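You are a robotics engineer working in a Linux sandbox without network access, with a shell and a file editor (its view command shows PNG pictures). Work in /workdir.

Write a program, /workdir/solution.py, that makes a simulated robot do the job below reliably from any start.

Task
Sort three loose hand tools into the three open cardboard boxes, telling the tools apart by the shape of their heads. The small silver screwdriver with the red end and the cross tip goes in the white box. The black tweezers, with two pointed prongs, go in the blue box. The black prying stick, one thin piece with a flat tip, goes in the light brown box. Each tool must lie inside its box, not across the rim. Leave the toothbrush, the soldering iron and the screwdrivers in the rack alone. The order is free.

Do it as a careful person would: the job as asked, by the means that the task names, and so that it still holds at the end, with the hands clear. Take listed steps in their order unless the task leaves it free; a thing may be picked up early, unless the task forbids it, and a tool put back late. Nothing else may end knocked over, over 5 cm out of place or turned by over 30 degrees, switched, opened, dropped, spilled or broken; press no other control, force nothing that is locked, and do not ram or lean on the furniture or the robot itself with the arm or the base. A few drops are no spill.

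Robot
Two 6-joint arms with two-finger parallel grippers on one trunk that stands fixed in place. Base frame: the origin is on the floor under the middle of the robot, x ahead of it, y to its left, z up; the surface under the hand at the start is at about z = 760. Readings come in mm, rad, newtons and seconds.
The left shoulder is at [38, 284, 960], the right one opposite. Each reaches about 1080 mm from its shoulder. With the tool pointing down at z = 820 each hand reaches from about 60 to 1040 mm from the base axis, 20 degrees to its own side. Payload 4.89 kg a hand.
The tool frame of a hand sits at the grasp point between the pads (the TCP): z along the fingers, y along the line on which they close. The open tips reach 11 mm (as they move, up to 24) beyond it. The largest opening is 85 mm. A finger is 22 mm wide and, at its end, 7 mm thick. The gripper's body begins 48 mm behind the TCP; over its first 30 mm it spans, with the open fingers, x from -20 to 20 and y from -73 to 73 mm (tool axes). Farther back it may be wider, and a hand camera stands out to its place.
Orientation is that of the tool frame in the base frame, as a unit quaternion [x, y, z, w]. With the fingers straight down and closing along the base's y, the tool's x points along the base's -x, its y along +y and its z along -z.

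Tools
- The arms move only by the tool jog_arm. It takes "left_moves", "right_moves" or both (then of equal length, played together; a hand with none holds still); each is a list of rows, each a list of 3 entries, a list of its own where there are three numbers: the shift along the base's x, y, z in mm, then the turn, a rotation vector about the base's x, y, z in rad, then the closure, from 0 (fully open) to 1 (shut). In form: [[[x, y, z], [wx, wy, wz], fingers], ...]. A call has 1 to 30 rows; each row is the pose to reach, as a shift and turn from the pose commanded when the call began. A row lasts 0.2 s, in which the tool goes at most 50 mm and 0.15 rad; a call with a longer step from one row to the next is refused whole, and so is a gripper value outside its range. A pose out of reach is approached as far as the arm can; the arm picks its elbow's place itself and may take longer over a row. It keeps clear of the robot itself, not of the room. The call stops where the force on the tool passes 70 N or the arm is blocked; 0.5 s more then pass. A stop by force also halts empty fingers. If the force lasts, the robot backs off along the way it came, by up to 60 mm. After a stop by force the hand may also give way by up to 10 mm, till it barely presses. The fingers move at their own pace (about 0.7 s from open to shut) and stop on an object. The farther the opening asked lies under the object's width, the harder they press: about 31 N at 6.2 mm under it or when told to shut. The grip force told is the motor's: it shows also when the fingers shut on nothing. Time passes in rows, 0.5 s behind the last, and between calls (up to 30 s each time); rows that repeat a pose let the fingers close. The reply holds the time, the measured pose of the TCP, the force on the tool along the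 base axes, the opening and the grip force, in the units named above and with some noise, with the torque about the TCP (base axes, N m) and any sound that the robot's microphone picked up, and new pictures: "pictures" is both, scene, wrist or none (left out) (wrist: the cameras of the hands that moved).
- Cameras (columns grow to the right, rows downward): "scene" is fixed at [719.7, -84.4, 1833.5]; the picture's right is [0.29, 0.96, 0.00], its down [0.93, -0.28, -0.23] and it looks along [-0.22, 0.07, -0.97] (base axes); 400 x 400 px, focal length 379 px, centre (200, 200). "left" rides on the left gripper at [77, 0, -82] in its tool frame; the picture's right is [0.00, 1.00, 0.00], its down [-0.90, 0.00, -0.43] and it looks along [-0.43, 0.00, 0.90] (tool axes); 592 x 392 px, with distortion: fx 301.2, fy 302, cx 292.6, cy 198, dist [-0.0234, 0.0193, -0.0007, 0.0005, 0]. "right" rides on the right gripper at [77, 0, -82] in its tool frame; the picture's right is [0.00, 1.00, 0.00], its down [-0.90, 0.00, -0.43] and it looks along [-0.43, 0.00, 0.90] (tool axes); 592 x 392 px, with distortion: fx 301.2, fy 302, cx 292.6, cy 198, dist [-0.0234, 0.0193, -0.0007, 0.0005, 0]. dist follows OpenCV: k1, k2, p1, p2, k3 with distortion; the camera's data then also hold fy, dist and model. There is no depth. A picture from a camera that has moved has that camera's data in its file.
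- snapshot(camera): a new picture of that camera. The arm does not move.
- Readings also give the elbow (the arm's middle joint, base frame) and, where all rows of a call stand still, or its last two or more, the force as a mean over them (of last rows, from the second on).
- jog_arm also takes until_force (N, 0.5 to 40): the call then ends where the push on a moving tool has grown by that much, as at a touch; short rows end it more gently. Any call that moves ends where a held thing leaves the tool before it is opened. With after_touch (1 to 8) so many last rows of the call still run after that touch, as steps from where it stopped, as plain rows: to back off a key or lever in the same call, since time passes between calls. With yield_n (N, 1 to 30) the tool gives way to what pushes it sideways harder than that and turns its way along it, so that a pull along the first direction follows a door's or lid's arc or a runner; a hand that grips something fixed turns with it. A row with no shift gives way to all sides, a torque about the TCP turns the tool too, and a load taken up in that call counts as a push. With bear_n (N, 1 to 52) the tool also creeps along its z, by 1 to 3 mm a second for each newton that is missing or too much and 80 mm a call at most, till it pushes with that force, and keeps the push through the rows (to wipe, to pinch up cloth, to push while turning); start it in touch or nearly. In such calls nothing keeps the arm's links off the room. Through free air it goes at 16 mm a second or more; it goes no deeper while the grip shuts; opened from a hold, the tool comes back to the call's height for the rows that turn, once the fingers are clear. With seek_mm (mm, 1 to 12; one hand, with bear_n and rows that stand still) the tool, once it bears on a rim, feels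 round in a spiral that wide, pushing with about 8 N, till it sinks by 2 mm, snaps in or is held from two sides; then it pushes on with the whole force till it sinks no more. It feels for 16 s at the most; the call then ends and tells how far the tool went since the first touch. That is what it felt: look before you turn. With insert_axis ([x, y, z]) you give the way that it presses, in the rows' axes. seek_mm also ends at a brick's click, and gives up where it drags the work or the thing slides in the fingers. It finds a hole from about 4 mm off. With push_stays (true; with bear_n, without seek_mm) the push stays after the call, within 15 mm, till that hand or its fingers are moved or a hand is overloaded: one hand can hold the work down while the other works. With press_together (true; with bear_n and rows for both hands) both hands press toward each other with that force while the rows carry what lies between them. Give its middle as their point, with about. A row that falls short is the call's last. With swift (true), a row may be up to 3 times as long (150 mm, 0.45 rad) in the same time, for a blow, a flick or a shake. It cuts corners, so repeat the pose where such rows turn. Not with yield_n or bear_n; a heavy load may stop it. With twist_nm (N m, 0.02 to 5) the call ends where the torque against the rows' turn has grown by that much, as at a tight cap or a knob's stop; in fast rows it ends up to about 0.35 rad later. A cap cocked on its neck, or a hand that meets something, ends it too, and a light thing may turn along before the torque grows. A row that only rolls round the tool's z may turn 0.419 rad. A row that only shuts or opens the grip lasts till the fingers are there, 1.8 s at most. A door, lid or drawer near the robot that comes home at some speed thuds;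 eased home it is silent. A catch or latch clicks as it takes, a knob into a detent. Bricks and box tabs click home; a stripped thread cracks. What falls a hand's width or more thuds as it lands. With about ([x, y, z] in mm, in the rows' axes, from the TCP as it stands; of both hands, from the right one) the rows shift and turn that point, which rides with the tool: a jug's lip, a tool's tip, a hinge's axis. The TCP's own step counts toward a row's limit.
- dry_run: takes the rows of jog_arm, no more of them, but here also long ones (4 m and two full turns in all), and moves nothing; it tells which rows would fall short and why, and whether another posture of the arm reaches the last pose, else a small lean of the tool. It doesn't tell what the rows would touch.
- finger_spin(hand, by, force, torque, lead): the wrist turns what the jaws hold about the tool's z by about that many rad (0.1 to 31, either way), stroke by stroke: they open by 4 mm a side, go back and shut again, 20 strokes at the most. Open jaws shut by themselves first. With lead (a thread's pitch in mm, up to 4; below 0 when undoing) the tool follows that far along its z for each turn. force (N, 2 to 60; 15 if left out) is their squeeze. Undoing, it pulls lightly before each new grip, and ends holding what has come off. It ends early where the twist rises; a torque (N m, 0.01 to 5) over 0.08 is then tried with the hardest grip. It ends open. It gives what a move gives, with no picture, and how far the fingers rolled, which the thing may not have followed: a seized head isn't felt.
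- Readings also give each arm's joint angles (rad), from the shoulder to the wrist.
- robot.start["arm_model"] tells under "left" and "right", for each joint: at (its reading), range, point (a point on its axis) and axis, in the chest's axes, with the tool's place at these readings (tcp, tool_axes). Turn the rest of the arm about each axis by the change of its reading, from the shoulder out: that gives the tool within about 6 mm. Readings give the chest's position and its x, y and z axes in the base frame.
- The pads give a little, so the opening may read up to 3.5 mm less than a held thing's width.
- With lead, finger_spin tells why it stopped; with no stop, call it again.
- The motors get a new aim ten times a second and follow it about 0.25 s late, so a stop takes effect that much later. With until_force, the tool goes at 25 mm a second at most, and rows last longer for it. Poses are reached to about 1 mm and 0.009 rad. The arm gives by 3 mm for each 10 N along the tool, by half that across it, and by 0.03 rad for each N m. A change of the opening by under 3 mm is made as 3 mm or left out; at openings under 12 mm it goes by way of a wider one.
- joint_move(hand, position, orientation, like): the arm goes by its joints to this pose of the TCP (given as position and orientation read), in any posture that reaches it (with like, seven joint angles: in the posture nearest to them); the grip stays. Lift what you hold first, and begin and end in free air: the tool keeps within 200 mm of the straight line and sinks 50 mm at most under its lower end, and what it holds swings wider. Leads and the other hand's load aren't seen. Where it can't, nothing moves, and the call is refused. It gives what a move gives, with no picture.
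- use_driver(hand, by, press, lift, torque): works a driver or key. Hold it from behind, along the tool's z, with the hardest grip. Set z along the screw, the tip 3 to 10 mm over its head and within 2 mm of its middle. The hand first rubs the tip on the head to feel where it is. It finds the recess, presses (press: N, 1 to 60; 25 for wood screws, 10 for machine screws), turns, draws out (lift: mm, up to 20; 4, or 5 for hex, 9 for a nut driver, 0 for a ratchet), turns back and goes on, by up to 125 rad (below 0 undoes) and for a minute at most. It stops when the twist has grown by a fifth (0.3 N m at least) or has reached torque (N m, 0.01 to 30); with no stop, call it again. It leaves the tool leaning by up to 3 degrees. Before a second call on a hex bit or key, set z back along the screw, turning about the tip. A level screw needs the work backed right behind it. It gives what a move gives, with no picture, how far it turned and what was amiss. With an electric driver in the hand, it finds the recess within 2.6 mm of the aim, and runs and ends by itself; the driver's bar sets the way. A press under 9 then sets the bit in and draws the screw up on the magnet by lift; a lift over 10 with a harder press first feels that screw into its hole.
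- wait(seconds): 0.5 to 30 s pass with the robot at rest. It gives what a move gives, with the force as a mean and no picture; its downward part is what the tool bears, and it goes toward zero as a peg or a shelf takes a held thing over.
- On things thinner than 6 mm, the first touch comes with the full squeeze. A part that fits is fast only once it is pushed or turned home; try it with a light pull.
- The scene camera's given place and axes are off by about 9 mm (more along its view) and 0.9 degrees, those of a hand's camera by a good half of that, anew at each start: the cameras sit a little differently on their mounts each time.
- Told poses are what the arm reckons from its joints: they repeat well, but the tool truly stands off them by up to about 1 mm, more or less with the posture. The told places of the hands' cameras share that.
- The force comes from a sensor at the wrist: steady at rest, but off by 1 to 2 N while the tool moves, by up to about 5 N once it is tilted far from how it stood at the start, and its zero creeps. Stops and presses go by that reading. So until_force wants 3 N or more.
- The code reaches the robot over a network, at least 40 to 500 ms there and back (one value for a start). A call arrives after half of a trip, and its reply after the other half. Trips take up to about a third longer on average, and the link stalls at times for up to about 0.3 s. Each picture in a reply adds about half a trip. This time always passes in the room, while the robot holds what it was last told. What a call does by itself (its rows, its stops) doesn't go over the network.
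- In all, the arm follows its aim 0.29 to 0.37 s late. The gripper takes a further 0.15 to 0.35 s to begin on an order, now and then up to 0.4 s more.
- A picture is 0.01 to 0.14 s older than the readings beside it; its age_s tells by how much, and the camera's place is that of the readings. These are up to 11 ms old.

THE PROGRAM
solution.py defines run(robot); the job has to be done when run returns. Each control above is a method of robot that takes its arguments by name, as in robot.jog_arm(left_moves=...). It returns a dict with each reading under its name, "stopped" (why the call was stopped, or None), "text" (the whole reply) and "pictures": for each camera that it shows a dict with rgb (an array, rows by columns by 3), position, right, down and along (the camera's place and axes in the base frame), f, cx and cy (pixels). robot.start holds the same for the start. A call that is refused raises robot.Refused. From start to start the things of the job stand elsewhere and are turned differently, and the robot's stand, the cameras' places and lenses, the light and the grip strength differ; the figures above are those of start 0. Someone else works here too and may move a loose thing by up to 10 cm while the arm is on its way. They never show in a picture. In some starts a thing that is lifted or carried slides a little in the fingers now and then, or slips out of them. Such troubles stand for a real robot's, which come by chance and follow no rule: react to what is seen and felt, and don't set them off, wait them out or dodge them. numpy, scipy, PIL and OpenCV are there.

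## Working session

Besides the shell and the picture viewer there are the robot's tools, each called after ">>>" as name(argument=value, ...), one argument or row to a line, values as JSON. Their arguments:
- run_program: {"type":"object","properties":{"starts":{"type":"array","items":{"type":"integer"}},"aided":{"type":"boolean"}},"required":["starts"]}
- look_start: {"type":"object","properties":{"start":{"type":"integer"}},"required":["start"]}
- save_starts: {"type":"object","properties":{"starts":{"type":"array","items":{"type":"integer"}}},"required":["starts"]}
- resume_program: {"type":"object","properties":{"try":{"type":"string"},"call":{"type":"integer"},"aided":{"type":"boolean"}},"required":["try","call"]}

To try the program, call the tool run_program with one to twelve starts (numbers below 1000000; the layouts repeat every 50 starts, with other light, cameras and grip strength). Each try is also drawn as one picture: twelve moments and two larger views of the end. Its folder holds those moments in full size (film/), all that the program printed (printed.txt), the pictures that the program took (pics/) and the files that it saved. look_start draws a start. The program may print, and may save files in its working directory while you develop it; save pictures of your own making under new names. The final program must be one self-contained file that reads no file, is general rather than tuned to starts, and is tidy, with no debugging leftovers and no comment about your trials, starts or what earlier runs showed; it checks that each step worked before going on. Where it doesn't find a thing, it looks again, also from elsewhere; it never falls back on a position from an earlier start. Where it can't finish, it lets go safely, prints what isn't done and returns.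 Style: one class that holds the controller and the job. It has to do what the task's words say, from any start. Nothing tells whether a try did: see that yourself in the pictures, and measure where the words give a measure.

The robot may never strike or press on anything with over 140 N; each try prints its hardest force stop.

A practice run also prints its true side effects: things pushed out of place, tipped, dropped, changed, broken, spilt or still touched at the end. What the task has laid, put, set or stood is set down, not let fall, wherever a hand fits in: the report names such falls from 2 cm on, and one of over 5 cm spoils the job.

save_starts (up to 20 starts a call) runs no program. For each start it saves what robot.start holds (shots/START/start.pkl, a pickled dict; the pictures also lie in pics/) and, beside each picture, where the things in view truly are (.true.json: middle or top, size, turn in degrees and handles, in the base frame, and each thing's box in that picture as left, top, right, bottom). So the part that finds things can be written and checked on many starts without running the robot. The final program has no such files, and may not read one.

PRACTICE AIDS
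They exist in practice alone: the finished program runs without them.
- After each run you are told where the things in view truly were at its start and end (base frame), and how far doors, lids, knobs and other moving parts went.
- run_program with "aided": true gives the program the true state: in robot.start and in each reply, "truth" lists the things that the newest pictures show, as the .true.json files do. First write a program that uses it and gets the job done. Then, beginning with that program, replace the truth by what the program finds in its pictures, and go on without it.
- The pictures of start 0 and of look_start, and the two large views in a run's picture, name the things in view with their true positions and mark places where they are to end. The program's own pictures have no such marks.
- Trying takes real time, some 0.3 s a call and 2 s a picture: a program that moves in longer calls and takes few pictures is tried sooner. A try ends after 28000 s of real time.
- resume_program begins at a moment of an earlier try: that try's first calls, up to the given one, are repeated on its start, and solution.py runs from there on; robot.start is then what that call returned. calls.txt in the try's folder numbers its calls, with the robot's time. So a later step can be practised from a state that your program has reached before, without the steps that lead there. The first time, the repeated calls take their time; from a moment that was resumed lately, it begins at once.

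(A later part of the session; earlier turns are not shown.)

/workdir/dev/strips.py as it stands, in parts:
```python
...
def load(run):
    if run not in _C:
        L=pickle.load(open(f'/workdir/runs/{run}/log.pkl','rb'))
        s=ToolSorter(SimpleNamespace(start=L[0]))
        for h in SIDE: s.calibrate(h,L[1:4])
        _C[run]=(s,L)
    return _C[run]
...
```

>>> run_program(
  starts=[101,104,107,112,116,122],
)

```text
start 101: the program ran to its end; ended at 147 s after 54 calls; force stops 0; side effects: none; picture: runs/017_start101/film.png
truly, at the start (base frame, mm): cross screwdriver middle [674.0, -392.0, 766.0], turned 90.0 degrees; display box middle [636.0, -270.0, 772.0], turned -19.0 degrees; tweezers middle [677.0, 419.0, 763.0], turned 69.0 degrees; back glass box middle [627.0, -87.0, 772.0], turned 177.0 degrees; nylon spudger middle [649.0, 233.0, 762.0], turned -76.0 degrees; glass guard box middle [690.0, 50.0, 772.0], turned -180.0 degrees; tweezers leg middle [681.0, 415.0, 763.0], turned to -0.0 degrees (shut 0.0, open 5.0); bottle cap middle [940.0, 295.0, 892.0], turned 30.0 degrees; bottle cap middle [910.0, 215.0, 872.0], turned 30.0 degrees; soldering iron middle [855.0, 383.0, 798.0], turned 90.0 degrees; three-wing screwdriver middle [847.0, 122.0, 822.0], turned 90.0 degrees; iron rest middle [855.0, 410.0, 781.0], turned 90.0 degrees; distilled water bottle middle [940.0, 295.0, 827.0], turned 30.0 degrees; alcohol refill bottle middle [910.0, 215.0, 817.0], turned 30.0 degrees; flat screwdriver middle [847.0, 98.0, 822.0], turned 90.0 degrees; star screwdriver middle [847.0, 74.0, 822.0], turned 90.0 degrees
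truly, at the end (base frame, mm): cross screwdriver middle [627.0, -271.0, 770.0], turned 70.0 degrees; display box middle [636.0, -270.0, 772.0], turned -19.0 degrees; tweezers middle [625.0, -85.0, 767.0], turned -1.0 degrees; back glass box middle [627.0, -87.0, 772.0], turned 178.0 degrees; nylon spudger middle [691.0, 48.0, 766.0], turned -1.0 degrees; glass guard box middle [690.0, 50.0, 772.0], turned 180.0 degrees; soldering iron middle [855.0, 383.0, 798.0], turned 90.0 degrees; solder reel middle [860.0, -420.0, 774.0], turned 110.0 degrees; iron rest middle [855.0, 410.0, 781.0], turned 90.0 degrees; bottle cap middle [940.0, 295.0, 892.0], turned 30.0 degrees; tweezers leg middle [622.0, -89.0, 767.0], turned to -0.0 degrees (shut 0.0, open 5.0); bottle cap middle [910.0, 215.0, 872.0], turned 30.0 degrees; bit case lid middle [881.0, -315.0, 780.0], turned to -0.0 degrees (shut 0.0, open 110.0)
truly, parts that move: tweezers leg turns from 0 (shut) to 5 (open) degrees: -0 at the start, -0 to 5.1 on the way, -0 at the end; bit case lid turns from 0 (shut) to 110 (open) degrees: -0 at the start, -0 to -0 on the way, -0 at the end; soldering dial turns from 0 (shut) to 180 (open) degrees: 0 at the start, 0 to 0 on the way, 0 at the end
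Done: the screwdriver in the white box
Done: the tweezers in the blue box
Done: the stick in the brown box

start 104: the program ran to its end; ended at 213 s after 86 calls; force stops 0; side effects: none; picture: runs/017_start104/film.png
truly, at the start (base frame, mm): cross screwdriver middle [574.0, -342.0, 766.0], turned 90.0 degrees; display box middle [536.0, -231.0, 772.0], turned 6.0 degrees; tweezers middle [664.0, 273.0, 763.0], turned -24.0 degrees; back glass box middle [590.0, -50.0, 772.0], turned -180.0 degrees; nylon spudger middle [576.0, 607.0, 762.0], turned 138.0 degrees; glass guard box middle [579.0, 120.0, 772.0], turned -154.0 degrees; three-wing screwdriver middle [747.0, 172.0, 822.0], turned 90.0 degrees; flat screwdriver middle [747.0, 148.0, 822.0], turned 90.0 degrees; bottle cap middle [810.0, 265.0, 872.0], turned 30.0 degrees; star screwdriver middle [747.0, 124.0, 822.0], turned 90.0 degrees; bit case lid middle [781.0, -265.0, 780.0], turned to -0.0 degrees (shut 0.0, open 110.0); tweezers leg middle [660.0, 270.0, 763.0], turned to -0.0 degrees (shut 0.0, open 5.0); customer phone middle [785.0, -145.0, 764.0], turned 92.0 degrees; bit case middle [780.0, -265.0, 769.0], turned 90.0 degrees; bottle cap middle [840.0, 345.0, 892.0], turned 30.0 degrees; customer phone middle [782.0, -58.0, 764.0], turned 88.0 degrees
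truly, at the end (base frame, mm): cross screwdriver middle [532.0, -229.0, 770.0], turned 93.0 degrees; display box middle [536.0, -231.0, 772.0], turned 6.0 degrees; tweezers middle [596.0, -49.0, 767.0], turned -1.0 degrees; back glass box middle [590.0, -50.0, 772.0], turned 180.0 degrees; nylon spudger middle [583.0, 120.0, 766.0], turned -154.0 degrees; glass guard box middle [579.0, 120.0, 772.0], turned -154.0 degrees; bottle cap middle [840.0, 345.0, 892.0], turned 30.0 degrees; soldering iron middle [755.0, 433.0, 798.0], turned 90.0 degrees; bottle cap middle [810.0, 265.0, 872.0], turned 30.0 degrees; solder reel middle [760.0, -370.0, 774.0], turned 110.0 degrees; iron rest middle [755.0, 460.0, 781.0], turned 90.0 degrees; three-wing screwdriver middle [747.0, 172.0, 822.0], turned 90.0 degrees; distilled water bottle middle [840.0, 345.0, 827.0], turned 30.0 degrees; alcohol refill bottle middle [810.0, 265.0, 817.0], turned 30.0 degrees; bit case lid middle [781.0, -265.0, 780.0], turned to -0.0 degrees (shut 0.0, open 110.0); flat screwdriver middle [747.0, 148.0, 822.0], turned 90.0 degrees
truly, parts that move: bit case lid turns from 0 (shut) to 110 (open) degrees: -0 at the start, -0 to -0 on the way, -0 at the end; tweezers leg turns from 0 (shut) to 5 (open) degrees: -0 at the start, -0 to 5.2 on the way, -0 at the end; soldering dial turns from 0 (shut) to 180 (open) degrees: 0 at the start, 0 to 0 on the way, 0 at the end
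Done: the screwdriver in the white box
Done: the tweezers in the blue box
Done: the stick in the brown box

start 107: the program ran to its end; ended at 146 s after 54 calls; force stops 0; side effects: none; picture: runs/017_start107/film.png
truly, at the start (base frame, mm): cross screwdriver middle [624.0, -392.0, 766.0], turned 90.0 degrees; display box middle [596.0, -269.0, 772.0], turned -166.0 degrees; tweezers middle [689.0, 177.0, 763.0], turned -169.0 degrees; back glass box middle [640.0, -100.0, 772.0], turned -180.0 degrees; nylon spudger middle [662.0, 377.0, 762.0], turned -125.0 degrees; glass guard box middle [596.0, 66.0, 772.0], turned 6.0 degrees; tweezers leg middle [691.0, 182.0, 763.0], turned to -0.0 degrees (shut 0.0, open 5.0); three-wing screwdriver middle [797.0, 122.0, 822.0], turned 90.0 degrees; flat screwdriver middle [797.0, 98.0, 822.0], turned 90.0 degrees; star screwdriver middle [797.0, 74.0, 822.0], turned 90.0 degrees; bottle cap middle [860.0, 215.0, 872.0], turned 30.0 degrees; screwdriver rack middle [795.0, 85.0, 794.0], turned 90.0 degrees; bottle cap middle [890.0, 295.0, 892.0], turned 30.0 degrees; alcohol refill bottle middle [860.0, 215.0, 817.0], turned 30.0 degrees; solder reel middle [810.0, -420.0, 774.0], turned 110.0 degrees; bit case lid middle [832.0, -315.0, 780.0], turned to -0.0 degrees (shut 0.0, open 110.0)
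truly, at the end (base frame, mm): cross screwdriver middle [591.0, -270.0, 770.0], turned 102.0 degrees; display box middle [596.0, -269.0, 772.0], turned -166.0 degrees; tweezers middle [642.0, -103.0, 767.0], turned -180.0 degrees; back glass box middle [640.0, -102.0, 772.0], turned -180.0 degrees; nylon spudger middle [599.0, 65.0, 766.0], turned -174.0 degrees; glass guard box middle [596.0, 66.0, 772.0], turned 6.0 degrees; soldering iron middle [805.0, 383.0, 798.0], turned 90.0 degrees; bottle cap middle [890.0, 295.0, 892.0], turned 30.0 degrees; solder reel middle [810.0, -420.0, 774.0], turned 110.0 degrees; iron rest middle [805.0, 410.0, 781.0], turned 90.0 degrees; bottle cap middle [860.0, 215.0, 872.0], turned 30.0 degrees; bit case lid middle [832.0, -315.0, 780.0], turned to -0.0 degrees (shut 0.0, open 110.0); bit case middle [830.0, -315.0, 769.0], turned 90.0 degrees; distilled water bottle middle [890.0, 295.0, 827.0], turned 30.0 degrees; three-wing screwdriver middle [797.0, 122.0, 822.0], turned 90.0 degrees; soldering iron cord middle [804.0, 592.0, 764.0]
truly, parts that move: tweezers leg turns from 0 (shut) to 5 (open) degrees: -0 at the start, -0 to 5.1 on the way, -0 at the end; bit case lid turns from 0 (shut) to 110 (open) degrees: -0 at the start, -0 to -0 on the way, -0 at the end; soldering dial turns from 0 (shut) to 180 (open) degrees: 0 at the start, 0 to 0 on the way, 0 at the end
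Done: the screwdriver in the white box
Done: the tweezers in the blue box
Done: the stick in the brown box

start 112: the program ran to its end; ended at 145 s after 53 calls; force stops 0; side effects: none; picture: runs/017_start112/film.png
truly, at the start (base frame, mm): cross screwdriver middle [624.0, -342.0, 766.0], turned 90.0 degrees; display box middle [588.0, -206.0, 772.0], turned 73.0 degrees; tweezers middle [731.0, 284.0, 763.0], turned -107.0 degrees; back glass box middle [582.0, -24.0, 772.0], turned 173.0 degrees; nylon spudger middle [551.0, 485.0, 762.0], turned -159.0 degrees; glass guard box middle [632.0, 126.0, 772.0], turned 175.0 degrees; three-wing screwdriver middle [797.0, 172.0, 822.0], turned 90.0 degrees; flat screwdriver middle [797.0, 148.0, 822.0], turned 90.0 degrees; star screwdriver middle [797.0, 124.0, 822.0], turned 90.0 degrees; tweezers leg middle [728.0, 288.0, 763.0], turned to -0.0 degrees (shut 0.0, open 5.0); bottle cap middle [860.0, 265.0, 872.0], turned 30.0 degrees; screwdriver rack middle [795.0, 135.0, 794.0], turned 90.0 degrees; bottle cap middle [890.0, 345.0, 892.0], turned 30.0 degrees; alcohol refill bottle middle [860.0, 265.0, 817.0], turned 30.0 degrees
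truly, at the end (base frame, mm): cross screwdriver middle [583.0, -213.0, 770.0], turned 162.0 degrees; display box middle [588.0, -206.0, 772.0], turned 73.0 degrees; tweezers middle [581.0, -25.0, 767.0], turned 174.0 degrees; back glass box middle [582.0, -24.0, 772.0], turned 174.0 degrees; nylon spudger middle [635.0, 123.0, 766.0], turned 176.0 degrees; glass guard box middle [632.0, 126.0, 772.0], turned 175.0 degrees; soldering iron middle [805.0, 433.0, 798.0], turned 90.0 degrees; bottle cap middle [890.0, 345.0, 892.0], turned 30.0 degrees; bottle cap middle [860.0, 265.0, 872.0], turned 30.0 degrees; solder reel middle [810.0, -370.0, 774.0], turned 110.0 degrees; iron rest middle [805.0, 460.0, 781.0], turned 90.0 degrees; three-wing screwdriver middle [797.0, 172.0, 822.0], turned 90.0 degrees; flat screwdriver middle [797.0, 148.0, 822.0], turned 90.0 degrees; bit case lid middle [831.0, -265.0, 780.0], turned to -0.0 degrees (shut 0.0, open 110.0); distilled water bottle middle [890.0, 345.0, 827.0], turned 30.0 degrees; alcohol refill bottle middle [860.0, 265.0, 817.0], turned 30.0 degrees
truly, parts that move: tweezers leg turns from 0 (shut) to 5 (open) degrees: -0 at the start, -0 to 5.1 on the way, -0 at the end; bit case lid turns from 0 (shut) to 110 (open) degrees: -0 at the start, -0 to -0 on the way, -0 at the end
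Done: the screwdriver in the white box
Done: the tweezers in the blue box
Done: the stick in the brown box

start 116: the program ran to its end; ended at 141 s after 52 calls; force stops 0; side effects: none; picture: runs/017_start116/film.png
truly, at the start (base frame, mm): cross screwdriver middle [574.0, -342.0, 766.0], turned 90.0 degrees; display box middle [579.0, -177.0, 772.0], turned -171.0 degrees; tweezers middle [505.0, 321.0, 763.0], turned 152.0 degrees; back glass box middle [590.0, -50.0, 772.0], turned -180.0 degrees; nylon spudger middle [720.0, 277.0, 762.0], turned 67.0 degrees; glass guard box middle [517.0, 117.0, 772.0], turned 73.0 degrees; bottle cap middle [810.0, 265.0, 872.0], turned 30.0 degrees; three-wing screwdriver middle [747.0, 172.0, 822.0], turned 90.0 degrees; bottle cap middle [840.0, 345.0, 892.0], turned 30.0 degrees; flat screwdriver middle [747.0, 148.0, 822.0], turned 90.0 degrees; solder reel middle [760.0, -370.0, 774.0], turned 110.0 degrees; bit case lid middle [781.0, -265.0, 780.0], turned to -0.0 degrees (shut 0.0, open 110.0); star screwdriver middle [747.0, 124.0, 822.0], turned 90.0 degrees; bit case middle [780.0, -265.0, 769.0], turned 90.0 degrees; alcohol refill bottle middle [810.0, 265.0, 817.0], turned 30.0 degrees; tweezers leg middle [509.0, 324.0, 763.0], turned to -0.0 degrees (shut 0.0, open 5.0)
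truly, at the end (base frame, mm): cross screwdriver middle [572.0, -176.0, 770.0], turned 97.0 degrees; display box middle [579.0, -177.0, 772.0], turned -171.0 degrees; tweezers middle [594.0, -51.0, 767.0], turned 179.0 degrees; back glass box middle [590.0, -50.0, 772.0], turned 180.0 degrees; nylon spudger middle [521.0, 116.0, 766.0], turned 74.0 degrees; glass guard box middle [517.0, 117.0, 772.0], turned 73.0 degrees; bottle cap middle [840.0, 345.0, 892.0], turned 30.0 degrees; soldering iron middle [755.0, 433.0, 798.0], turned 90.0 degrees; bottle cap middle [810.0, 265.0, 872.0], turned 30.0 degrees; solder reel middle [760.0, -370.0, 774.0], turned 110.0 degrees; iron rest middle [755.0, 460.0, 781.0], turned 90.0 degrees; three-wing screwdriver middle [747.0, 172.0, 822.0], turned 90.0 degrees; distilled water bottle middle [840.0, 345.0, 827.0], turned 30.0 degrees; alcohol refill bottle middle [810.0, 265.0, 817.0], turned 30.0 degrees; bit case lid middle [781.0, -265.0, 780.0], turned to -0.0 degrees (shut 0.0, open 110.0); flat screwdriver middle [747.0, 148.0, 822.0], turned 90.0 degrees
truly, parts that move: bit case lid turns from 0 (shut) to 110 (open) degrees: -0 at the start, -0 to -0 on the way, -0 at the end; tweezers leg turns from 0 (shut) to 5 (open) degrees: -0 at the start, -0 to 5.2 on the way, -0 at the end
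Done: the screwdriver in the white box
Done: the tweezers in the blue box
Done: the stick in the brown box

start 122: the program ran to its end; ended at 156 s after 54 calls; force stops 0; side effects: none; picture: runs/017_start122/film.png
truly, at the start (base frame, mm): cross screwdriver middle [674.0, -342.0, 766.0], turned 90.0 degrees; display box middle [639.0, -220.0, 772.0], turned -174.0 degrees; tweezers middle [763.0, 246.0, 763.0], turned -141.0 degrees; back glass box middle [628.0, -57.0, 772.0], turned -13.0 degrees; nylon spudger middle [680.0, 463.0, 762.0], turned -175.0 degrees; glass guard box middle [690.0, 100.0, 772.0], turned -180.0 degrees; tweezers leg middle [762.0, 251.0, 763.0], turned to -0.0 degrees (shut 0.0, open 5.0); three-wing screwdriver middle [847.0, 172.0, 822.0], turned 90.0 degrees; flat screwdriver middle [847.0, 148.0, 822.0], turned 90.0 degrees; star screwdriver middle [847.0, 124.0, 822.0], turned 90.0 degrees; screwdriver rack middle [845.0, 135.0, 794.0], turned 90.0 degrees; bottle cap middle [910.0, 265.0, 872.0], turned 30.0 degrees
truly, at the end (base frame, mm): cross screwdriver middle [631.0, -221.0, 770.0], turned 95.0 degrees; display box middle [639.0, -220.0, 772.0], turned -174.0 degrees; tweezers middle [625.0, -61.0, 767.0], turned 168.0 degrees; back glass box middle [628.0, -57.0, 772.0], turned -12.0 degrees; nylon spudger middle [694.0, 100.0, 766.0], turned 180.0 degrees; glass guard box middle [690.0, 101.0, 772.0], turned -180.0 degrees; soldering iron middle [855.0, 433.0, 798.0], turned 90.0 degrees; bottle cap middle [940.0, 345.0, 892.0], turned 30.0 degrees; bottle cap middle [910.0, 265.0, 872.0], turned 30.0 degrees; solder reel middle [860.0, -370.0, 774.0], turned 110.0 degrees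; iron rest middle [855.0, 460.0, 781.0], turned 90.0 degrees; three-wing screwdriver middle [847.0, 172.0, 822.0], turned 90.0 degrees
truly, parts that move: tweezers leg turns from 0 (shut) to 5 (open) degrees: -0 at the start, -0 to 5.2 on the way, -0 at the end; bit case lid turns from 0 (shut) to 110 (open) degrees: -0 at the start, -0 to -0 on the way, -0 at the end; soldering dial turns from 0 (shut) to 180 (open) degrees: 0 at the start, 0 to 0 on the way, 0 at the end
Done: the screwdriver in the white box
Done: the tweezers in the blue box
Done: the stick in the brown box
```

View /workdir/runs/017_start104/film.png

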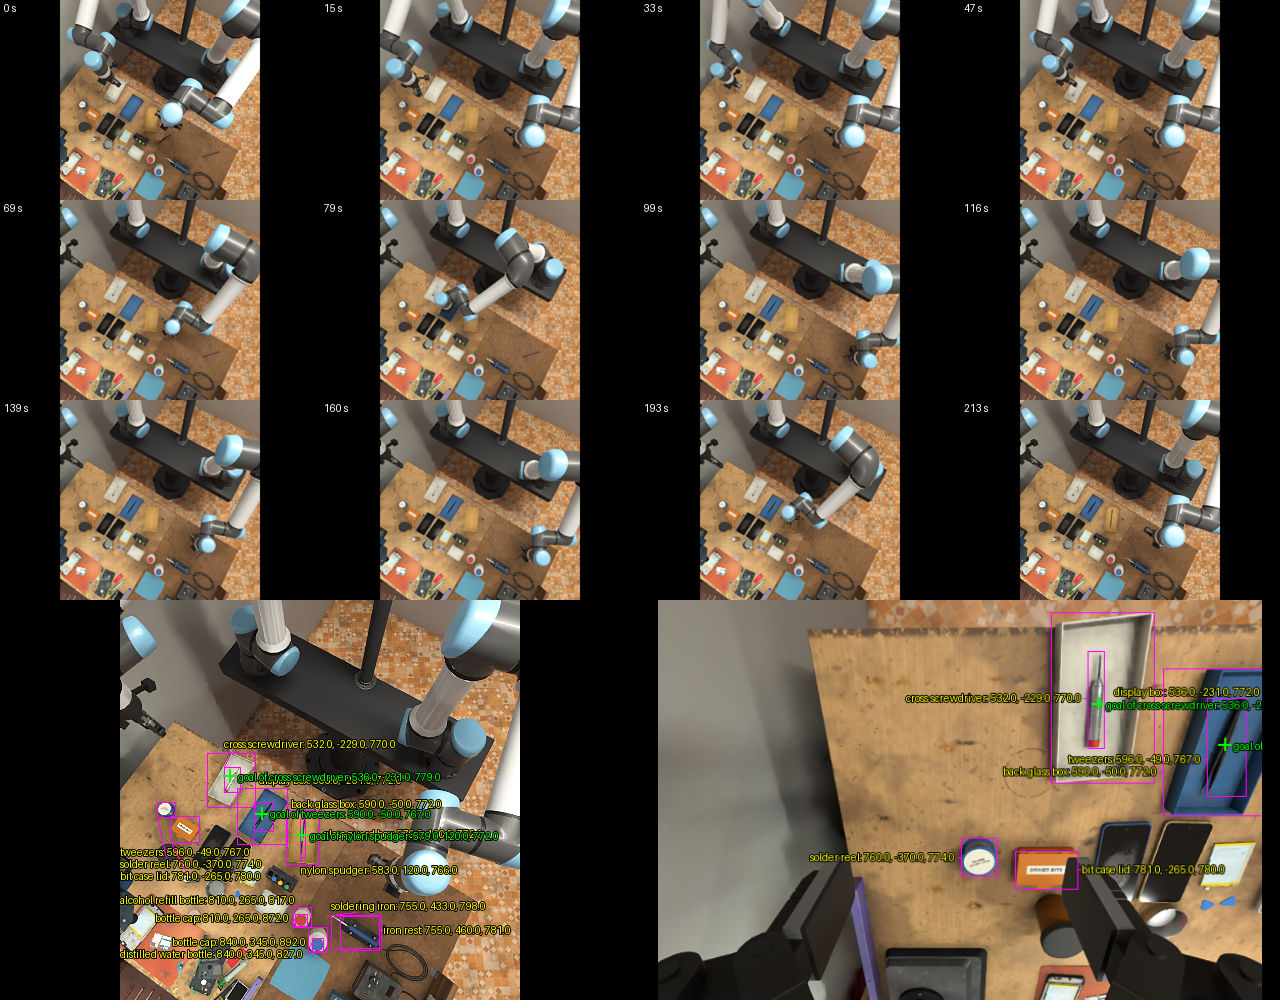

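```bash
cd /workdir && cut -c1-220 runs/017_start104/calls.txt; ls runs/017_start104 runs/017_start104/pics | head -80
```

```text
1 1.9 s jog_arm
2 4.5 s jog_arm
3 8.1 s jog_arm
4 14.8 s jog_arm
5 17.3 s jog_arm
6 23.2 s jog_arm
7 25.2 s jog_arm
8 28.4 s jog_arm
9 29.4 s jog_arm
10 31.7 s jog_arm
11 33.4 s jog_arm
12 34.5 s jog_arm
13 36.8 s jog_arm
14 38.3 s jog_arm
15 41.4 s jog_arm
16 43.3 s jog_arm
17 45.4 s jog_arm
18 47.2 s jog_arm
19 49.5 s jog_arm
20 51.8 s jog_arm
21 57.6 s jog_arm
22 59.2 s jog_arm
23 62.3 s jog_arm
24 63.4 s jog_arm
25 65.3 s jog_arm
26 67.0 s jog_arm
27 68.7 s jog_arm
28 72.4 s jog_arm
29 74.0 s jog_arm
30 77.0 s jog_arm
31 79.3 s jog_arm
32 81.4 s jog_arm
33 83.3 s jog_arm
34 87.8 s jog_arm
35 93.7 s jog_arm
36 95.2 s jog_arm
37 98.3 s jog_arm
38 99.4 s jog_arm
39 101.3 s jog_arm
40 103.0 s jog_arm
41 104.5 s jog_arm
42 106.4 s jog_arm
43 108.3 s jog_arm
44 110.1 s jog_arm
45 115.9 s jog_arm
46 117.5 s jog_arm
47 120.6 s jog_arm
48 121.7 s jog_arm
49 123.6 s jog_arm
50 125.3 s jog_arm
51 127.3 s jog_arm
52 129.3 s jog_arm
53 131.1 s jog_arm
54 132.9 s jog_arm
55 138.8 s jog_arm
56 140.7 s jog_arm
57 142.6 s jog_arm
58 144.6 s jog_arm
59 150.5 s jog_arm
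60 152.1 s jog_arm
61 155.1 s jog_arm
62 156.2 s jog_arm
63 158.1 s jog_arm
64 159.8 s jog_arm
65 162.5 s jog_arm
66 164.4 s jog_arm
67 166.3 s jog_arm
68 167.9 s jog_arm
69 173.7 s jog_arm
70 175.3 s jog_arm
71 178.4 s jog_arm
72 179.5 s jog_arm
73 181.4 s jog_arm
74 183.0 s jog_arm
75 186.5 s jog_arm
76 188.1 s jog_arm
77 190.9 s jog_arm
78 192.8 s jog_arm
79 194.9 s jog_arm
80 196.8 s jog_arm
81 199.6 s jog_arm
82 202.1 s jog_arm
83 204.3 s jog_arm
84 207.8 s jog_arm
85 210.1 s jog_arm
86 212.8 s jog_arm
runs/017_start104:
calls.txt
film
film.png
pics
printed.txt
solution.py

runs/017_start104/pics:
000_left.json
000_left.png
000_right.json
000_right.png
000_scene.json
000_scene.png
001_left.json
001_left.png
001_right.json
001_right.png
002_left.json
002_left.png
002_right.json
002_right.png
003_left.json
003_left.png
003_right.json
003_right.png
007_right.json
007_right.png
008_right.json
008_right.png
018_right.json
018_right.png
019_right.json
019_right.png
020_right.json
020_right.png
024_right.json
024_right.png
027_left.json
027_left.png
028_left.json
028_left.png
038_left.json
038_left.png
039_left.json
039_left.png
041_left.json
041_left.png
045_left.json
045_left.png
046_left.json
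046_left.png
048_left.json
048_left.png
056_left.json
056_left.png
059_left.json
059_left.png
060_left.json
060_left.png
061_left.json
061_left.png
069_left.json
069_left.png
071_left.json
071_left.png
073_left.json
073_left.png
074_left.json
074_left.png
077_left.json
077_left.png
078_left.json
078_left.png
079_left.json
079_left.png
087_left.json
087_left.png
089_left.json
```

```bash
cd /workdir && python3 - <<'E'
from PIL import Image, ImageDraw
import glob, os, json
fs=sorted(glob.glob('runs/017_start104/pics/*_left.png'))
print([os.path.basename(f)[:3] for f in fs])
fs=[f for f in fs if int(os.path.basename(f)[:3])>=45][:16]
W,H=444,294
im=Image.new('RGB',(W*4,H*((len(fs)+3)//4)))
for i,f in enumerate(fs):
    a=Image.open(f).resize((W,H)); d=ImageDraw.Draw(a); j=json.load(open(f[:-4]+'.json'))
    d.text((4,4),os.path.basename(f)+' '+str([round(v) for v in j['position']]),fill=(255,255,0))
    im.paste(a,(W*(i%4),H*(i//4)))
im.save('dev/m104.png')
E
```

```text
['000', '001', '002', '003', '027', '028', '038', '039', '041', '045', '046', '048', '056', '059', '060', '061', '069', '071', '073', '074', '077', '078', '079', '087', '089', '090', '091', '099', '100', '101', '105', '110', '111']
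```

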